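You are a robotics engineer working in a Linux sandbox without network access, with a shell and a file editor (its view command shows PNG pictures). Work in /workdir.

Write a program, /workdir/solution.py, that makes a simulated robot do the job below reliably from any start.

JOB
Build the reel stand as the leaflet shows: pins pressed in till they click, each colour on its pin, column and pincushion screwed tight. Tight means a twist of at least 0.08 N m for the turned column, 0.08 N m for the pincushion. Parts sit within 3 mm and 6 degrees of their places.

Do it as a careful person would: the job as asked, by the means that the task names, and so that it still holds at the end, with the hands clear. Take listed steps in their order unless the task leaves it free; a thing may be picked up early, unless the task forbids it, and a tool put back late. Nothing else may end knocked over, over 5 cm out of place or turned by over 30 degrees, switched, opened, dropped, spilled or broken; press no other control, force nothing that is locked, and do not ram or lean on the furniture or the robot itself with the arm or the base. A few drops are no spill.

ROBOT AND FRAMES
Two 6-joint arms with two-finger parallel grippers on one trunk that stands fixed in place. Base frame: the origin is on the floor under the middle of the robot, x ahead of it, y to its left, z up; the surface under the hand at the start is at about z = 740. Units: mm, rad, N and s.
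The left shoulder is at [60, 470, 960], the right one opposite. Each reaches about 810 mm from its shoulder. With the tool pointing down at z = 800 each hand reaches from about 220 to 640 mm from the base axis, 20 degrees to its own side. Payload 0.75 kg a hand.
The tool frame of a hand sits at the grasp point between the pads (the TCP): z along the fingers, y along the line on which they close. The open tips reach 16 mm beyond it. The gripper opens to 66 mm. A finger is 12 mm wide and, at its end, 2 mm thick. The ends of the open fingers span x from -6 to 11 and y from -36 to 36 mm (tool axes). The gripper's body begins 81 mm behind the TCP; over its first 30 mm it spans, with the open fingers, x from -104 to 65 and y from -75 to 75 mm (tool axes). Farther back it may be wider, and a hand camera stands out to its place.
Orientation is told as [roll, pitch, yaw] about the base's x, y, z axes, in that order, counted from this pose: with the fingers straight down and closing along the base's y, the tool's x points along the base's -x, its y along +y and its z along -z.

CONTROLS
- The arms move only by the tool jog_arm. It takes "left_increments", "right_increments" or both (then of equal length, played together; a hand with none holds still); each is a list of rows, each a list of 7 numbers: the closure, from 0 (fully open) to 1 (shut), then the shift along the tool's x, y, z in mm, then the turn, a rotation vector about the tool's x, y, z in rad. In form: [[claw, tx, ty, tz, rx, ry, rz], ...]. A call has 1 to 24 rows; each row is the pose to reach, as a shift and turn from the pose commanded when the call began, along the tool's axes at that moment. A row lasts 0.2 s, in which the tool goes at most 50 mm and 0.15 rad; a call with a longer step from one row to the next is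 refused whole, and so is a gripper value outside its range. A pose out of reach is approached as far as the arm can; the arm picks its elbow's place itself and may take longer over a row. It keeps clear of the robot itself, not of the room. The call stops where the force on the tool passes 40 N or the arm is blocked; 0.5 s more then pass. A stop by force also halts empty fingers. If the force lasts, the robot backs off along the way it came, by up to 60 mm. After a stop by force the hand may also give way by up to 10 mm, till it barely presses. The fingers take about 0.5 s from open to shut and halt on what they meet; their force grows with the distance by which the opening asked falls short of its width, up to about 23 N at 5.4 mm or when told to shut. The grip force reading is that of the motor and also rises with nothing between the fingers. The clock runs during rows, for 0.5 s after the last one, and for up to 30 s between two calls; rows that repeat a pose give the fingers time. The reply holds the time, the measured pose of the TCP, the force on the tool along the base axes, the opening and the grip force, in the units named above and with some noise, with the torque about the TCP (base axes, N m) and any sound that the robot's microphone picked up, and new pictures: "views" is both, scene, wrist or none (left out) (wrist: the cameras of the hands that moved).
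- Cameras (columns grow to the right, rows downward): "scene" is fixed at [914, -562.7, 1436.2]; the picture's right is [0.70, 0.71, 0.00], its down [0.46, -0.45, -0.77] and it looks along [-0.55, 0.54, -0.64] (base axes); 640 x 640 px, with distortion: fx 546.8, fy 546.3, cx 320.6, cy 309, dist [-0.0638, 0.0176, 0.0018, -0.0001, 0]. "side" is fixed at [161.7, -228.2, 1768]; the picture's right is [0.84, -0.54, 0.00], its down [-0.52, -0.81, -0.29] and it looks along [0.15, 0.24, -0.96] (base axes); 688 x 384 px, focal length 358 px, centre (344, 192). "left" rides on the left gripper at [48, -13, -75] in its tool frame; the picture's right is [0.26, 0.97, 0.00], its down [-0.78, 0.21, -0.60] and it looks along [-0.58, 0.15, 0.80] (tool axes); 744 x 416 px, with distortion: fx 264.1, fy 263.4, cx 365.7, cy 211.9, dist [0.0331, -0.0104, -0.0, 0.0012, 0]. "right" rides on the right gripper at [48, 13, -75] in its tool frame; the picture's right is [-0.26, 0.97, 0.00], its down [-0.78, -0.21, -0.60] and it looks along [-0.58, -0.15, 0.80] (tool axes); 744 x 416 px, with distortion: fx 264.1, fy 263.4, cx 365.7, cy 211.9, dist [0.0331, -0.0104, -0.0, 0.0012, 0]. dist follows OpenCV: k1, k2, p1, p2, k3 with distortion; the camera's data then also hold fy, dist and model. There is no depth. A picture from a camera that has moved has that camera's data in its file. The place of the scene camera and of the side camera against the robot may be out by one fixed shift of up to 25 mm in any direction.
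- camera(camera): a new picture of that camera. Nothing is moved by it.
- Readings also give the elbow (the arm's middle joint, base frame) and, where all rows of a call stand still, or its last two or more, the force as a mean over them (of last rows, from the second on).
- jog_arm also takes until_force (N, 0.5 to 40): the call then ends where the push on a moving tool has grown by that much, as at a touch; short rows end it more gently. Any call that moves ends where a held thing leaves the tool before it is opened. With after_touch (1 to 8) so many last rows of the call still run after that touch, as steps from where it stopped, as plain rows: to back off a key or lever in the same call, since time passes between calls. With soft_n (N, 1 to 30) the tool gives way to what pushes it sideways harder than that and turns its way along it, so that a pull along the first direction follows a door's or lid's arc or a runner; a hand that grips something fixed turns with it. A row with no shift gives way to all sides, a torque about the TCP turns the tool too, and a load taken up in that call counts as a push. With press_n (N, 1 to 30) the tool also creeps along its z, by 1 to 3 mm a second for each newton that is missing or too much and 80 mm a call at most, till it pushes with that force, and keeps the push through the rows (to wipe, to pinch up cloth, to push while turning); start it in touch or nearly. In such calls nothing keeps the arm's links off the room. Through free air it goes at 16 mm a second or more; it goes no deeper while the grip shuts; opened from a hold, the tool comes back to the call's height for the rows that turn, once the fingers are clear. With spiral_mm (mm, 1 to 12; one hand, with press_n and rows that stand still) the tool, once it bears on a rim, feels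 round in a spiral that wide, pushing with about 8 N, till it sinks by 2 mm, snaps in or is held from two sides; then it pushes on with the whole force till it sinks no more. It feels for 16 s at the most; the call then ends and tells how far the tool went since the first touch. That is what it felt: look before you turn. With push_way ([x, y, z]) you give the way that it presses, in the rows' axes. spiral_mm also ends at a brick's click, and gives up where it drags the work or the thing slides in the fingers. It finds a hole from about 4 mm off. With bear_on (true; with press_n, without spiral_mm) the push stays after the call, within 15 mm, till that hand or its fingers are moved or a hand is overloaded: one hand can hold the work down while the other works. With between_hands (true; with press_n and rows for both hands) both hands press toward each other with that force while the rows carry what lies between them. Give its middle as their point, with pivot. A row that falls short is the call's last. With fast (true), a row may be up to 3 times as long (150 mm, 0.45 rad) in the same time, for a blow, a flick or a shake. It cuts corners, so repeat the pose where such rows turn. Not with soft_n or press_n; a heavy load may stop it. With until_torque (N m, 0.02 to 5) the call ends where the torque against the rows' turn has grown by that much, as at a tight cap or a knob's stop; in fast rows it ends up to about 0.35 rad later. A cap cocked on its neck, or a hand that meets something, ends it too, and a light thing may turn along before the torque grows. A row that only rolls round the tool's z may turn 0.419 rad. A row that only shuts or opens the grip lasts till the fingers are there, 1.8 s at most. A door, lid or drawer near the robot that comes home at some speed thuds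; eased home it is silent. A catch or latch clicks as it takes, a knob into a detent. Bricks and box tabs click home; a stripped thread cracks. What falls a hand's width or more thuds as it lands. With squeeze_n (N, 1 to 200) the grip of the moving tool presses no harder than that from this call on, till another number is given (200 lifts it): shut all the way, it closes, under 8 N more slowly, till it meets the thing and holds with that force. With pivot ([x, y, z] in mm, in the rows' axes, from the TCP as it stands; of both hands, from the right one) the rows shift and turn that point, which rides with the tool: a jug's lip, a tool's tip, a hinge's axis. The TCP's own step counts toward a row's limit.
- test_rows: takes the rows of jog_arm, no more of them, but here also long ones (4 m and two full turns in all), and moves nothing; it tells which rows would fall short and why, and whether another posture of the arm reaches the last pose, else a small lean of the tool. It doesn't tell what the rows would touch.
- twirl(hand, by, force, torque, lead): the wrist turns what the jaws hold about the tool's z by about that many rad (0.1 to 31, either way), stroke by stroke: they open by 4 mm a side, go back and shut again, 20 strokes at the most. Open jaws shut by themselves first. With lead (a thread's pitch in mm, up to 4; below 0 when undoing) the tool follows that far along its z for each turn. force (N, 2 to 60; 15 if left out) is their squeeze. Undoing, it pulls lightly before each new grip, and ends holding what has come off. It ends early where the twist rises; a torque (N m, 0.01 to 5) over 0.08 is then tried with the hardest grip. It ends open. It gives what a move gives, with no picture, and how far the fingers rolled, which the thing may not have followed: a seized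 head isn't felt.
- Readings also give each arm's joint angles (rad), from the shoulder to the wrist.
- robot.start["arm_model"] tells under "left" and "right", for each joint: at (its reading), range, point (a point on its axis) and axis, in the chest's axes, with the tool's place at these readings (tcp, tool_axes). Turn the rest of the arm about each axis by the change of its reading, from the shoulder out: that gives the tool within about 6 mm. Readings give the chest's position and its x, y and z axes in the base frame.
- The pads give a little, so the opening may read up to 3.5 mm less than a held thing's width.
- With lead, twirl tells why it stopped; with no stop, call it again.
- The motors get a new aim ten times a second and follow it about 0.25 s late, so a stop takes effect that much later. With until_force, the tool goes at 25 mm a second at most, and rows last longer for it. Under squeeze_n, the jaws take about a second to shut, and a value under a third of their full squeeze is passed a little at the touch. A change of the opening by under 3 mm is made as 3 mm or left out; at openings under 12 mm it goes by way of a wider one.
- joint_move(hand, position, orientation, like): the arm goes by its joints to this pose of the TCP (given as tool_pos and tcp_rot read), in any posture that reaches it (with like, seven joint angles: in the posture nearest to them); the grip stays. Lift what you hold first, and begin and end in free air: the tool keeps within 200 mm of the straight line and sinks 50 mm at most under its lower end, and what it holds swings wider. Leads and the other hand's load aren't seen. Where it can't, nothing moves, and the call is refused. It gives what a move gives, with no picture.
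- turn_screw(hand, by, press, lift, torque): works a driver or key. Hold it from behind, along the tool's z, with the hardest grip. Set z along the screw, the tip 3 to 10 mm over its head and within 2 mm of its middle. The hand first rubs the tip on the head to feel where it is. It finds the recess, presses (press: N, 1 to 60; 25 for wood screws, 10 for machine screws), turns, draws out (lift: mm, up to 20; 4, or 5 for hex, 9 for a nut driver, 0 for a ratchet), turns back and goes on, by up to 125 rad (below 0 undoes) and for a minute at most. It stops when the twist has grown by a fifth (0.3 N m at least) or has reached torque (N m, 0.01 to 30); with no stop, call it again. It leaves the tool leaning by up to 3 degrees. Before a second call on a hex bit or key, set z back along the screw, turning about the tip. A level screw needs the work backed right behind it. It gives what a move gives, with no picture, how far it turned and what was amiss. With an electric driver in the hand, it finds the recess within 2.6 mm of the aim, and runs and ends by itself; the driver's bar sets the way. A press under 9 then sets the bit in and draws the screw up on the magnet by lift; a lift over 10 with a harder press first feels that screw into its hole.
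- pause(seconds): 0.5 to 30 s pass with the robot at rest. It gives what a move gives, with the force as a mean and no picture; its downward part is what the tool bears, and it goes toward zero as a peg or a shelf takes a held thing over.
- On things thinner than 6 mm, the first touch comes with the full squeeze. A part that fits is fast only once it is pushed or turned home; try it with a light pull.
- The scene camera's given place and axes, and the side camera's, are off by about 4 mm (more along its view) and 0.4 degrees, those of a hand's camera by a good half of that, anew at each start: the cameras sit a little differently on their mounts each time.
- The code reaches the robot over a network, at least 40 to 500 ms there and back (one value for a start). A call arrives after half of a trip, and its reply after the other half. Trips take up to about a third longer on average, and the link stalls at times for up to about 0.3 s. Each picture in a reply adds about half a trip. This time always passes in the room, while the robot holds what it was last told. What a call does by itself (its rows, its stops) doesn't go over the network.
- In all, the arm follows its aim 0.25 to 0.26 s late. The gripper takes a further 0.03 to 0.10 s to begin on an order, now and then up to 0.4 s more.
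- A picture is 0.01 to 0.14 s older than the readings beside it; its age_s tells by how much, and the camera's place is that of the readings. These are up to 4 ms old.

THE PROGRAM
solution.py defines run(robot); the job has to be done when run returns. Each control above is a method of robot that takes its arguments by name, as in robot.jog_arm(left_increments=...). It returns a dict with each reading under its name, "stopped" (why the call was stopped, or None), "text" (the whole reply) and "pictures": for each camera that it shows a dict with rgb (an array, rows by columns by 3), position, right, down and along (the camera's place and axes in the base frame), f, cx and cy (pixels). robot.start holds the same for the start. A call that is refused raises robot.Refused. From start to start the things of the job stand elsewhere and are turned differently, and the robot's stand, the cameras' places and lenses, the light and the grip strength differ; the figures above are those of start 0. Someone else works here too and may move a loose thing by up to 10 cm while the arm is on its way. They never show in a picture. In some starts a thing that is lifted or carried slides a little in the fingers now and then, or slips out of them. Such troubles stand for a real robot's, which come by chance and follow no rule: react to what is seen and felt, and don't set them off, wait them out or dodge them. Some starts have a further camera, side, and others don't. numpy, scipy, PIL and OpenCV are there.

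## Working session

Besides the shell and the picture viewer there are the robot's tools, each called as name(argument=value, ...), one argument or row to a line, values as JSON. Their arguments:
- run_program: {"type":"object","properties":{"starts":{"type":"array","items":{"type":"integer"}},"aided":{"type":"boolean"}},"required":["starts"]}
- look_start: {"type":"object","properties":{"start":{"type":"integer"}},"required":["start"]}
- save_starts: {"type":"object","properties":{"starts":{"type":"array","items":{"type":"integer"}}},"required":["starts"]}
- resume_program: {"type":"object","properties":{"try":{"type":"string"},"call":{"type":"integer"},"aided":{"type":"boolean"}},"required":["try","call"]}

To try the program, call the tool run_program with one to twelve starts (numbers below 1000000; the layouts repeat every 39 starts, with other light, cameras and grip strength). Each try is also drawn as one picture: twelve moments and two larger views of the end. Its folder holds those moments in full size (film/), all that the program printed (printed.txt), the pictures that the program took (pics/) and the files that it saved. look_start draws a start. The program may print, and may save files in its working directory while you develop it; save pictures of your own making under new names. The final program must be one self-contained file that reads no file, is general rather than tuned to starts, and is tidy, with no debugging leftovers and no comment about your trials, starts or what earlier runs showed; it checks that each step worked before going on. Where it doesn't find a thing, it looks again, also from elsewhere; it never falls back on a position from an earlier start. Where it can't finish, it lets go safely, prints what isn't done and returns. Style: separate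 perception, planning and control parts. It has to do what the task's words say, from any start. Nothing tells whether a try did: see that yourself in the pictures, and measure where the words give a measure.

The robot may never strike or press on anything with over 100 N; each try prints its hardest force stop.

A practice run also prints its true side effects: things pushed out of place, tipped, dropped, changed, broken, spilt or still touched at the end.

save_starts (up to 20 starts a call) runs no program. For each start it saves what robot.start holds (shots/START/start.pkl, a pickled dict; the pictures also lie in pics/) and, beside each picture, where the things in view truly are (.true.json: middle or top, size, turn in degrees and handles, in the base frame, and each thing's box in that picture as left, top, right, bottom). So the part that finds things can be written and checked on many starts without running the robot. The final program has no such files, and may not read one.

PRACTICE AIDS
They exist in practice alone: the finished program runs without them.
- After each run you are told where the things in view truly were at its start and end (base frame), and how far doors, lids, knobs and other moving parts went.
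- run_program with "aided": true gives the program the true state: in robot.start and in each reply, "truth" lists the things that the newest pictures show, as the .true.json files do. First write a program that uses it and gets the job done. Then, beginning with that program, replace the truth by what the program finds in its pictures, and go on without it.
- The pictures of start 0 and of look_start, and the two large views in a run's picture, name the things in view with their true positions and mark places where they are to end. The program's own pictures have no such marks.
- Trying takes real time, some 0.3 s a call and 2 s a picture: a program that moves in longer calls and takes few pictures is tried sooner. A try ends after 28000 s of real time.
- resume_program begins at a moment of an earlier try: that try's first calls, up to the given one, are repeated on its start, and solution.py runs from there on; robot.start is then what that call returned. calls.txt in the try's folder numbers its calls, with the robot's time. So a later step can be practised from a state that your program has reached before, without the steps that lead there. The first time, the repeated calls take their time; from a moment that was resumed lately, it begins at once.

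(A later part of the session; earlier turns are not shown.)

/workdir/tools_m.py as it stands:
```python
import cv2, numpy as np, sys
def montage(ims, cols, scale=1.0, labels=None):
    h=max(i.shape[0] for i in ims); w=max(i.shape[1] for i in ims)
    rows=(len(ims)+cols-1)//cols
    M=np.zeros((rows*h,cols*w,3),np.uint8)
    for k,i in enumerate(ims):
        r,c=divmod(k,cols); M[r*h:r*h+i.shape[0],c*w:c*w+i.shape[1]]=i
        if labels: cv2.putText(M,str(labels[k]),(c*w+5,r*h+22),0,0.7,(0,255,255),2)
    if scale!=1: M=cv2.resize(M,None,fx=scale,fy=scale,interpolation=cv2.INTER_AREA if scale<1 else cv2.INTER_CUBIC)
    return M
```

run_program(
  starts=[0],
  aided=true,
)

```text
start 0: the program ran to its end; ended at 111 s after 72 calls; force stops 0; side effects: none; picture: runs/005_start0/film.png
truly, at the start (base frame, mm): large reel middle [309.0, 161.0, 767.0], turned 120.0 degrees; large reel middle [301.0, 302.0, 765.0], turned -172.0 degrees; large reel middle [395.0, 175.0, 767.0], turned 174.0 degrees; large reel middle [507.0, 265.0, 767.0], turned 70.0 degrees; small reel middle [306.0, -334.0, 760.0], turned -174.0 degrees; small reel middle [438.0, -345.0, 760.0], turned 123.0 degrees; small reel middle [324.0, -229.0, 760.0], turned 71.0 degrees; upper tier middle [326.0, -454.0, 765.0], turned -4.0 degrees; silver thimble middle [506.0, -259.0, 757.0], turned 94.0 degrees; reel pin middle [543.0, 225.0, 774.0], turned -90.0 degrees; reel pin middle [543.0, 170.0, 774.0], turned -90.0 degrees; reel pin middle [543.0, 115.0, 774.0], turned -90.0 degrees; reel pin middle [543.0, 60.0, 774.0], turned -90.0 degrees; turned column middle [548.0, -230.0, 807.0], turned -90.0 degrees; pincushion middle [344.0, -21.0, 766.0], turned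 93.0 degrees; stand parts board middle [448.0, -90.0, 749.0], turned -90.0 degrees
truly, at the end (base frame, mm): large reel middle [309.0, 161.0, 767.0], turned 120.0 degrees; large reel middle [301.0, 302.0, 765.0], turned -172.0 degrees; large reel middle [395.0, 175.0, 767.0], turned 174.0 degrees; large reel middle [507.0, 265.0, 767.0], turned 70.0 degrees; small reel middle [306.0, -334.0, 760.0], turned -174.0 degrees; small reel middle [438.0, -345.0, 760.0], turned 123.0 degrees; small reel middle [324.0, -229.0, 760.0], turned 71.0 degrees; upper tier middle [326.0, -454.0, 765.0], turned -4.0 degrees; silver thimble middle [506.0, -259.0, 757.0], turned 94.0 degrees; reel pin middle [543.0, 225.0, 774.0], turned -90.0 degrees; reel pin middle [543.0, 170.0, 774.0], turned -90.0 degrees; reel pin middle [543.0, 115.0, 774.0], turned -90.0 degrees; reel pin middle [543.0, 60.0, 774.0], turned -90.0 degrees; turned column middle [548.0, -230.0, 807.0], turned -90.0 degrees; pincushion middle [344.0, -21.0, 766.0], turned 93.0 degrees; stand parts board middle [448.0, -90.0, 749.0], turned -90.0 degrees
  0.19] None [2.3, -0.8, -0.2] 48.5
go right [ 400. -330.  900.] err [-4.9 -3.5 -1.2] [-0.16 -0.11  0.06] None [-2.6, -1.5, -0.7] 52.0
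go right [ 400. -330.  900.] err [0.7 0.2 0.1] [-0.27  0.   -0.1 ] None [-3.3, -2.2, 0.5] 53.6
go right [ 490. -280.  800.] err [-2.9  5.1  3.3] [0.2  0.47 0.2 ] None [-2.9, -0.8, 1.0] 56.7
go right [ 490. -280.  800.] err [1.  1.7 0.6] [-0.03 -0.22  0.51] None [-1.4, -0.9, 1.8] 58.2
go right [ 490. -270.  900.] err [ 2.7 -4.1 -8.5] [-0.3   0.33 -0.84] None [3.5, 1.2, -1.8] 61.1
go right [ 490. -270.  900.] err [-0.9  0.  -1.7] [0.06 0.21 0.11] None [2.8, 2.0, -1.1] 62.7
go right [ 548. -230.  900.] err [-2.9  3.4  6.9] [ 0.13 -0.28  0.38] None [-4.5, -2.0, -0.2] 65.9
go right [ 548. -230.  900.] err [ 0.1 -0.3  0. ] [-0.04  0.08  0.21] None [-5.3, -2.2, -0.7] 67.5
go right [560. -80. 960.] err [ 3.4 -4.1 -4.6] [-0.62  0.11 -0.09] None [-1.7, -2.4, 0.1] 70.8
go right [560. -80. 960.] err [ 1.6 -1.4 -4.1] [-0.34  0.14 -0.16] None [-0.3, 0.1, -0.6] 72.3
go right [ 600. -130.  930.] err [-2.2  5.6 -3.9] [0.27 0.48 0.05] None [2.9, 2.0, -1.2] 75.0
go right [ 600. -130.  930.] err [-1.1  2.2 -0.2] [0.06 0.13 0.11] None [4.4, 4.2, -2.4] 76.6
go right [ 600.    0. 1000.] err [ 0.7 -7.4 11.9] [ 0.28 -0.87 -0.75] None [-2.8, -3.9, 1.0] 79.7
go right [ 600.    0. 1000.] err [ 1.4 -1.9  0.5] [-0.34 -0.4  -0.07] None [-2.5, -4.5, 1.7] 81.2
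go right [ 400. -200. 1000.] err [-0.6  5.8 -5.8] [0.5  0.22 0.78] None [3.2, 2.9, -0.2] 85.3
go right [ 400. -200. 1000.] err [-0.2 -0.9 -1.3] [-0.    0.28  0.35] None [2.6, 2.5, -1.0] 86.8
go left [520. 180. 900.] err [-4.2 -1.3  1. ] [0.13 0.47 0.05] None [-4.1, 2.4, 0.9] 90.5
go left [520. 180. 900.] err [ 0.5  0.2 -0.3] [-0.02  0.16 -0.16] None [-4.5, 1.6, -0.3] 92.1
go left [543. 170. 820.] err [ 1.9 -1.6 -0.9] [-0.13 -0.18 -0.18] None [-4.3, 2.5, 1.1] 94.7
go left [543. 170. 820.] err [ 2.8 -0.7 -0.7] [ 0.05 -0.31 -0.1 ] None [1.6, -1.9, 1.1] 96.3
go left [395. 175. 830.] err [ 0.6  3.4 -3. ] [0.3  0.15 0.28] None [2.6, -2.8, -2.2] 99.6
go left [395. 175. 830.] err [-1.5  2.6 -3.1] [0.51 0.35 0.3 ] None [0.8, -0.8, -2.6] 101.1
go left [301. 302. 830.] err [ 1.  -7.   3.5] [-0.93 -0.67 -0.32] None [1.8, -3.0, -1.4] 104.4
go left [301. 302. 830.] err [ 0.9 -0.1  1.5] [ 0.   -0.28 -0.24] None [2.0, -1.1, -2.2] 106.0
go left [301. 302. 950.] err [-3.4  4.8 -5.8] [0.2  0.57 0.05] None [0.8, -0.2, -1.3] 108.8
go left [301. 302. 950.] err [1.5 2.2 2.1] [-0.06 -0.09  0.57] None [0.2, 1.1, -1.9] 110.4
```

```bash
cd /workdir; ls runs/005_start0/pics | grep png | tr '\n' ' '; python3 -c "
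import pickle
L=pickle.load(open('runs/005_start0/log.pkl','rb'))
print([(l[0][:3],round(l[4],2)) for l in L]); print(sum(l[4] for l in L))
print(L[0][2]['text'])
print(L[2][2]['truth'][0], L[2][3])
from tools_m import *
import glob
f=sorted(glob.glob('runs/005_start0/pics/*.png'))[3:]
ims=[cv2.imread(x) for x in f]
for k in range(3):
    cv2.imwrite(f'v/a{k}.png',montage(ims[k*8:k*8+8],2,1.25,[x[-13:-4] for x in f[k*8:]]))
"
```

```text
000_left.png 000_right.png 000_scene.png 000_side.png 003_right.png 007_right.png 011_right.png 015_right.png 018_right.png 022_right.png 026_right.png 030_right.png 034_right.png 037_right.png 041_right.png 045_right.png 048_right.png 052_right.png 056_right.png 060_right.png 063_right.png 067_right.png 071_right.png 075_left.png 079_left.png 082_left.png 086_left.png 090_left.png [('jog', 2.62), ('jog', 1.3), ('cam', 1.49), ('jog', 1.96), ('jog', 2.1), ('cam', 1.46), ('jog', 3.07), ('jog', 1.97), ('cam', 1.35), ('jog', 1.59), ('jog', 1.44), ('cam', 1.96), ('jog', 2.28), ('jog', 1.33), ('cam', 1.75), ('jog', 1.71), ('jog', 1.14), ('cam', 1.4), ('jog', 0.96), ('jog', 0.77), ('cam', 1.78), ('jog', 2.12), ('jog', 1.01), ('cam', 1.86), ('jog', 2.97), ('jog', 1.4), ('cam', 1.72), ('jog', 1.34), ('jog', 1.05), ('cam', 1.25), ('jog', 2.24), ('jog', 1.98), ('cam', 1.39), ('jog', 2.53), ('jog', 1.16), ('cam', 1.92), ('jog', 2.31), ('jog', 1.4), ('cam', 1.33), ('jog', 2.41), ('jog', 1.29), ('cam', 1.41), ('jog', 2.49), ('jog', 2.09), ('cam', 1.32), ('jog', 1.91), ('jog', 1.15), ('cam', 1.83), ('jog', 1.7), ('jog', 1.2), ('cam', 1.27), ('jog', 2.03), ('jog', 2.07), ('cam', 1.31), ('jog', 2.7), ('jog', 2.11), ('cam', 1.3), ('jog', 2.31), ('jog', 1.86), ('cam', 1.25), ('jog', 1.56), ('jog', 1.25), ('cam', 1.64), ('jog', 1.74), ('jog', 1.34), ('cam',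 1.38), ('jog', 2.72), ('jog', 1.21), ('cam', 1.33), ('jog', 2.05), ('jog', 2.12), ('cam', 1.44)]
123.20990228652954
time: 2.8
left_tool_pos: [364.4, 204.3, 979.5]
left_tcp_rot: [0.012, 0.016, 0.0]
left_contact_force: [-0.3, 0.5, -1.1]
left_mean force: [0.14, 0.53, 0.03]
left_ft_torque: [-0.04, -0.03, 0.02]
left_opening: 66.0
left_grasp_force: 0.1
left_joint angles: [0.717, 0.188, 0.0, 1.599, 0.002, 1.374, 0.716]
left_elbow: [147.1, 395.0, 1242.9]
right_tool_pos: [446.0, -89.7, 900.0]
right_tcp_rot: [0.002, 0.007, -0.005]
right_contact_force: [-4.8, -4.0, -0.1]
right_mean force: [-4.47, -4.67, -0.52]
right_ft_torque: [-0.01, 0.02, -0.05]
right_opening: 66.0
right_grasp_force: 0.0
right_joint angles: [0.775, 0.738, 0.0, 0.974, 0.007, 1.435, 0.778]
right_elbow: [236.0, -297.9, 1141.9]
right joints allow a turn about the tool's z of: [2.269, -3.84]
chest position: [-0.0, 0.1, 960.0]
chest axes: [[1.0, 0.0, 0.0], [0.0, 1.0, 0.0], [0.0, 0.0, 1.0]]
{'name': 'large reel', 'centre': [309.0, 161.0, 767.0], 'size': [34.0, 34.0, 42.0], 'yaw': 120.0, 'tilt': 0, 'foot_top_z': [746.0, 788.0]} {'right': {'position': array([400.2, -76.2, 975.2]), 'right': array([0.2522, 0.9676, 0.0061]), 'down': array([ 0.7768, -0.2062,  0.5949]), 'along': array([ 0.577 , -0.1453, -0.8037]), 'f': 264.1, 'cx': 365.7, 'cy': 211.9, 'fy': 263.4, 'dist': array([ 0.0331, -0.0104, -0.    ,  0.0012,  0.    ]), 'model': 'radial', 'age_s': 0.034}}
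```

View /workdir/v/a0.png

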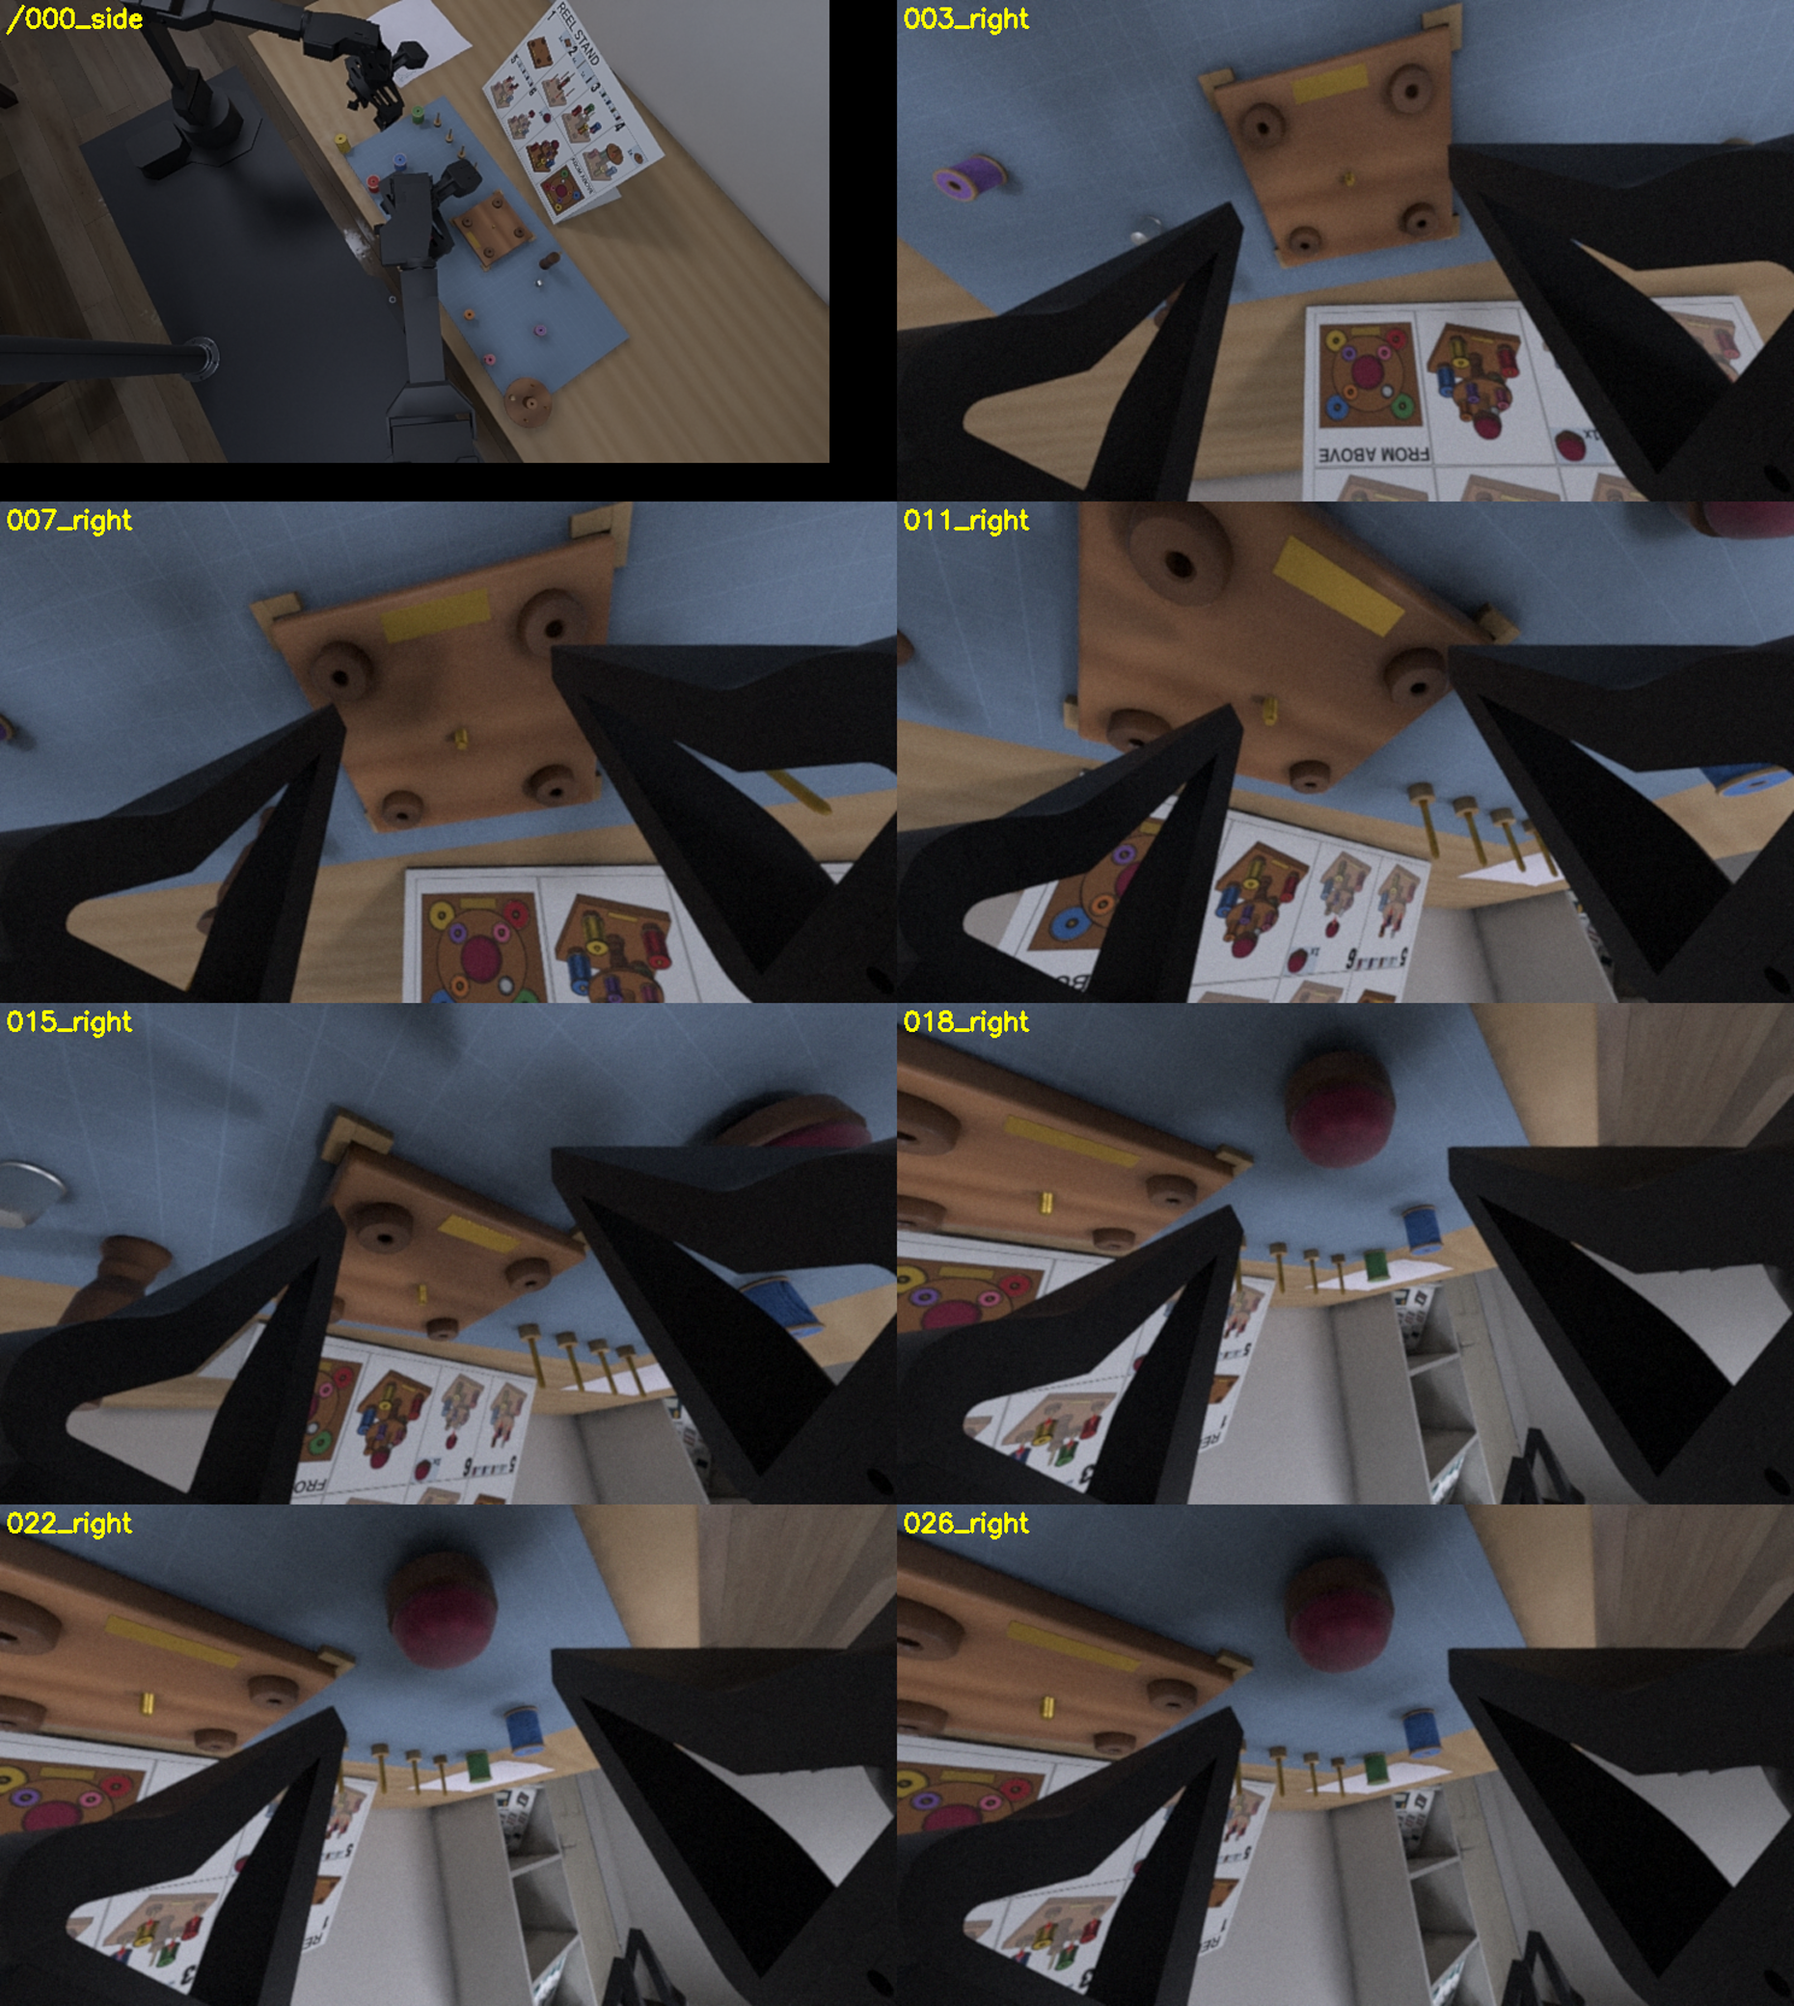

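View /workdir/v/a1.png

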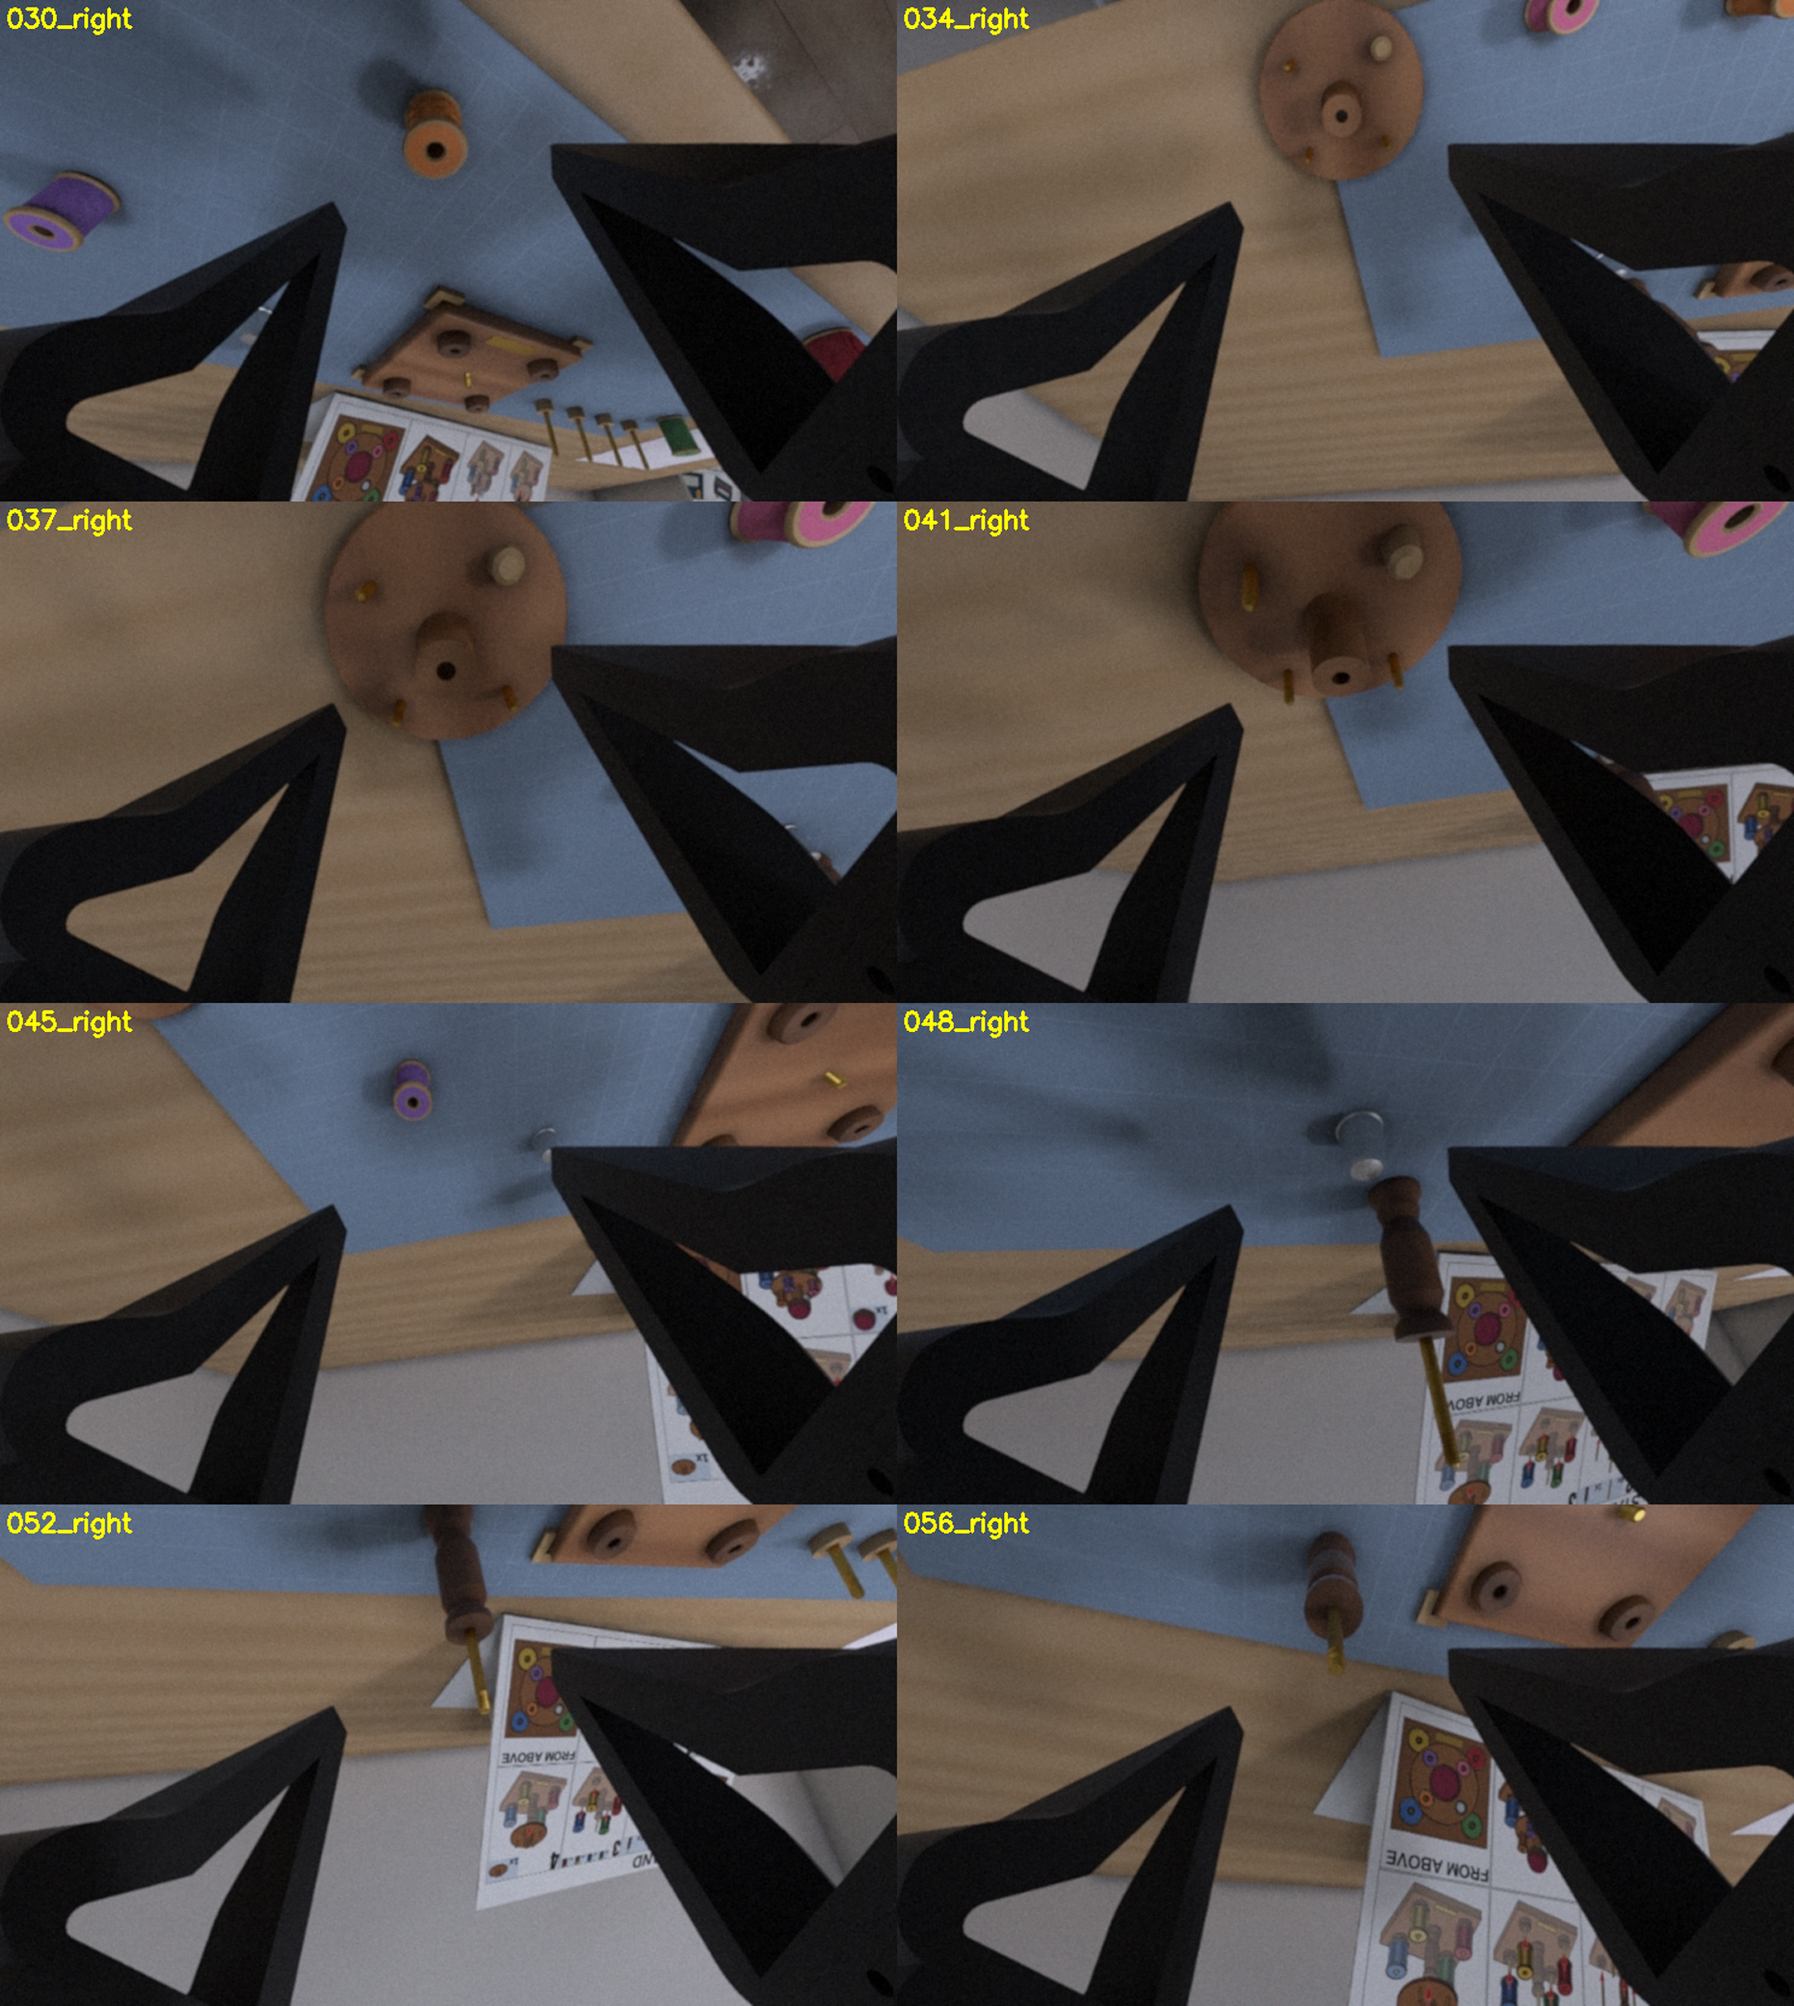

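```bash
cd /workdir; grep '^go' runs/005_start0/printed.txt | head -26; python3 -c "
import pickle
L=pickle.load(open('runs/005_start0/log.pkl','rb'))
print(L[15][2]['text'][:1500]); print(L[15][1]); print(L[19][2]['text'][:600])
"
```

```text
go right [448. -90. 900.] err [-2.   0.3  0. ] [ 0.12  0.4  -0.29] None [-4.8, -4.0, -0.1] 2.8
go right [448. -90. 900.] err [-0.3  1.5 -0.2] [0.4  0.12 0.29] None [-1.6, -0.8, 0.6] 4.3
go right [448. -90. 830.] err [3.1 1.2 4.5] [ 0.12 -0.69  0.23] None [-1.1, -0.1, 1.0] 7.0
go right [448. -90. 830.] err [-0.5 -0.2 -1.5] [0.11 0.   0.11] None [0.9, 1.5, 1.4] 8.6
go right [448. -90. 810.] err [ -4.4  -0.9 -11.6] [-1.1   1.34 -0.37] None [3.1, 4.3, -2.6] 12.4
go right [448. -90. 810.] err [-1.4  0.4  0. ] [-0.08 -0.07  0.17] None [2.8, 3.9, -1.8] 14.0
go right [ 400. -140.  800.] err [2.1 0.3 2.4] [ 0.2  -0.36 -0.12] None [2.8, 3.4, -2.3] 16.7
go right [ 400. -140.  800.] err [ 1.1 -0.9  1.9] [ 0.12 -0.2  -0.1 ] None [1.6, 1.4, -2.1] 18.2
go right [330. -60. 830.] err [ 8.9 -8.9 -3.2] [-1.45  0.71 -1.55] None [3.1, 2.5, -2.0] 21.3
go right [330. -60. 830.] err [-0.5  1.1  1.7] [-0.13  0.02  0.12] None [2.4, 2.4, -2.3] 22.9
go right [344. -21. 850.] err [-14.7 -37.8 -18.1] [ 23.84 -18.34  14.87] None [0.8, 1.9, -1.5] 24.8
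go right [344. -21. 850.] err [-14.8 -37.8 -18. ] [ 23.84 -18.34  14.87] None [0.7, 0.9, -1.9] 25.9
go right [ 344. -150.  900.] err [-15.   91.2 -67.9] [ 23.86 -18.31  14.99] None [1.7, 2.9, -1.9] 27.8
go right [ 344. -150.  900.] err [-15.6  90.4 -68.7] [ 23.67 -17.89  14.61] None [1.9, 3.2, -2.4] 28.9
go right [ 324. -229.  810.] err [-1.3  2.6  2.6] [ 0.34 -0.1   0.52] None [2.8, 1.4, -1.6] 32.5
go right [ 324. -229.  810.] err [0.7 0.2 2.5] [0.3  0.02 0.02] None [1.4, 1.1, -0.1] 34.0
go right [ 326. -454.  900.] err [-6.3  2.9 -3.1] [ 0.4   1.03 -0.06] None [0.7, 1.1, -2.9] 37.9
go right [ 326. -454.  900.] err [ 0.  -0.2  0.2] [ 0.4  -0.06 -0.57] None [0.0, 0.0, -1.2] 39.5
go right [ 326. -454.  820.] err [ 8.6 -2.1  5.3] [-0.23 -1.49 -0.  ] None [0.4, -0.3, 1.9] 42.1
go right [ 326. -454.  820.] err [ 1.2 -1.4  0.8] [ 0.06 -0.29 -0.52] None [1.5, 0.3, 1.8] 43.7
go right [ 300. -454.  820.] err [ 6.3 -2.3 -1.4] [ 0.   13.99  0.  ] None [3.2, -0.2, -0.5] 47.3
go right [ 300. -454.  820.] err [ 6.2 -2.2 -1.4] [-0.18 13.99  0.19] None [2.3, -0.8, -0.2] 48.5
go right [ 400. -330.  900.] err [-4.9 -3.5 -1.2] [-0.16 -0.11  0.06] None [-2.6, -1.5, -0.7] 52.0
go right [ 400. -330.  900.] err [0.7 0.2 0.1] [-0.27  0.   -0.1 ] None [-3.3, -2.2, 0.5] 53.6
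go right [ 490. -280.  800.] err [-2.9  5.1  3.3] [0.2  0.47 0.2 ] None [-2.9, -0.8, 1.0] 56.7
go right [ 490. -280.  800.] err [1.  1.7 0.6] [-0.03 -0.22  0.51] None [-1.4, -0.9, 1.8] 58.2
time: 24.8
left_tool_pos: [364.4, 204.3, 979.5]
left_tcp_rot: [0.012, 0.016, 0.0]
left_contact_force: [-0.7, 0.7, -0.1]
left_ft_torque: [-0.01, 0.0, 0.02]
left_opening: 66.0
left_grasp_force: 0.1
left_joint angles: [0.717, 0.188, 0.0, 1.597, 0.002, 1.375, 0.716]
left_elbow: [147.0, 394.0, 1242.9]
right_tool_pos: [329.3, -58.8, 831.9]
right_tcp_rot: [-0.002, -0.698, 1.052]
right_contact_force: [0.8, 1.9, -1.5]
right_ft_torque: [-0.05, -0.05, 0.01]
right_opening: 66.0
right_grasp_force: 0.1
right_joint angles: [0.97, 0.393, 0.0, 2.047, 1.457, 0.051, -1.522]
right_elbow: [156.1, -330.0, 1214.0]
right hand out of reach, approached as far as the arm can: row 1 (row 1: the arm can't take that pose from this posture; short by 6.0 mm and 0.087 rad)
right joints allow a turn about the tool's z of: [4.887, -1.92]
chest position: [-0.0, 0.1, 960.0]
chest axes: [[1.0, 0.0, 0.0], [0.0, 1.0, 0.0], [0.0, 0.0, 1.0]]
{'right_increments': [[0.0, -7.083129992689038, 1.0486605088581646, 1.9423275211420574, 0.018644256759010904, 0.08641827350560292, 0.04039924287173007], [0.0, -14.166259985378076, 2.0973210177163293, 3.884655042284115, 0.03728851351802181, 0.17283654701120585, 0.08079848574346014], [0.0, -21.249389978067114, 3.1459815265744937, 5.826982563426173, 0.055932770277032716, 0.25925482051680876, 0.12119772861519022], [0.0, -28.332519970756152, 4.194642035432659, 7.76931008456823, 0.07457702703604362, 0.3456730940224117, 0.1615969714869203], [0.0, -35.41564996344519, 5.243302544290823, 9.711637605710287, 0.09322128379505451, 0.43209136752801464, 0.20199621435865034], [0.0, -42.49877995613423, 6.291963053148987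, 11.653965126852347, 0.11186554055406543, 0.5185096410336175, 0.24239545723038045], [0.0, -42.49877995613423, 6.291963053148987, 11.653965126852347, 0.11186554055406543, 0.5185096410336175, 0.24239545723038045], [0.0, -42.49877995613423, 6.291963053148987, 11.653965126852347, 0.11186554055406543, 0.5185096410336175, 0.24239545723038045]]}
time: 28.9
left_tool_pos: [364.4, 204.3, 979.5]
left_tcp_rot: [0.012, 0.016, 0.0]
left_contact_force: [0.0, 0.0, 0.1]
left_ft_torque: [0.02, 0.01, 0.0]
left_opening: 66.0
left_grasp_force: 0.0
left_joint angles: [0.717, 0.188, 0.0, 1.597, 0.002, 1.375, 0.716]
left_elbow: [147.0, 394.0, 1242.9]
right_tool_pos: [328.4, -59.6, 831.3]
right_tcp_rot: [0.005, -0.691, 1.044]
right_contact_force: [1.9, 3.2, -2.4]
right_ft_torque: [-0.03, -0.05, -0.01]
right_opening: 66.0
right_grasp_force: 0.1
right_joint angles: [0.97, 0.393, 0.0, 2.047, 1.328, 0.054, -1.386]
right_elbow: [156.1, -330.0, 1214.0]
righ
```

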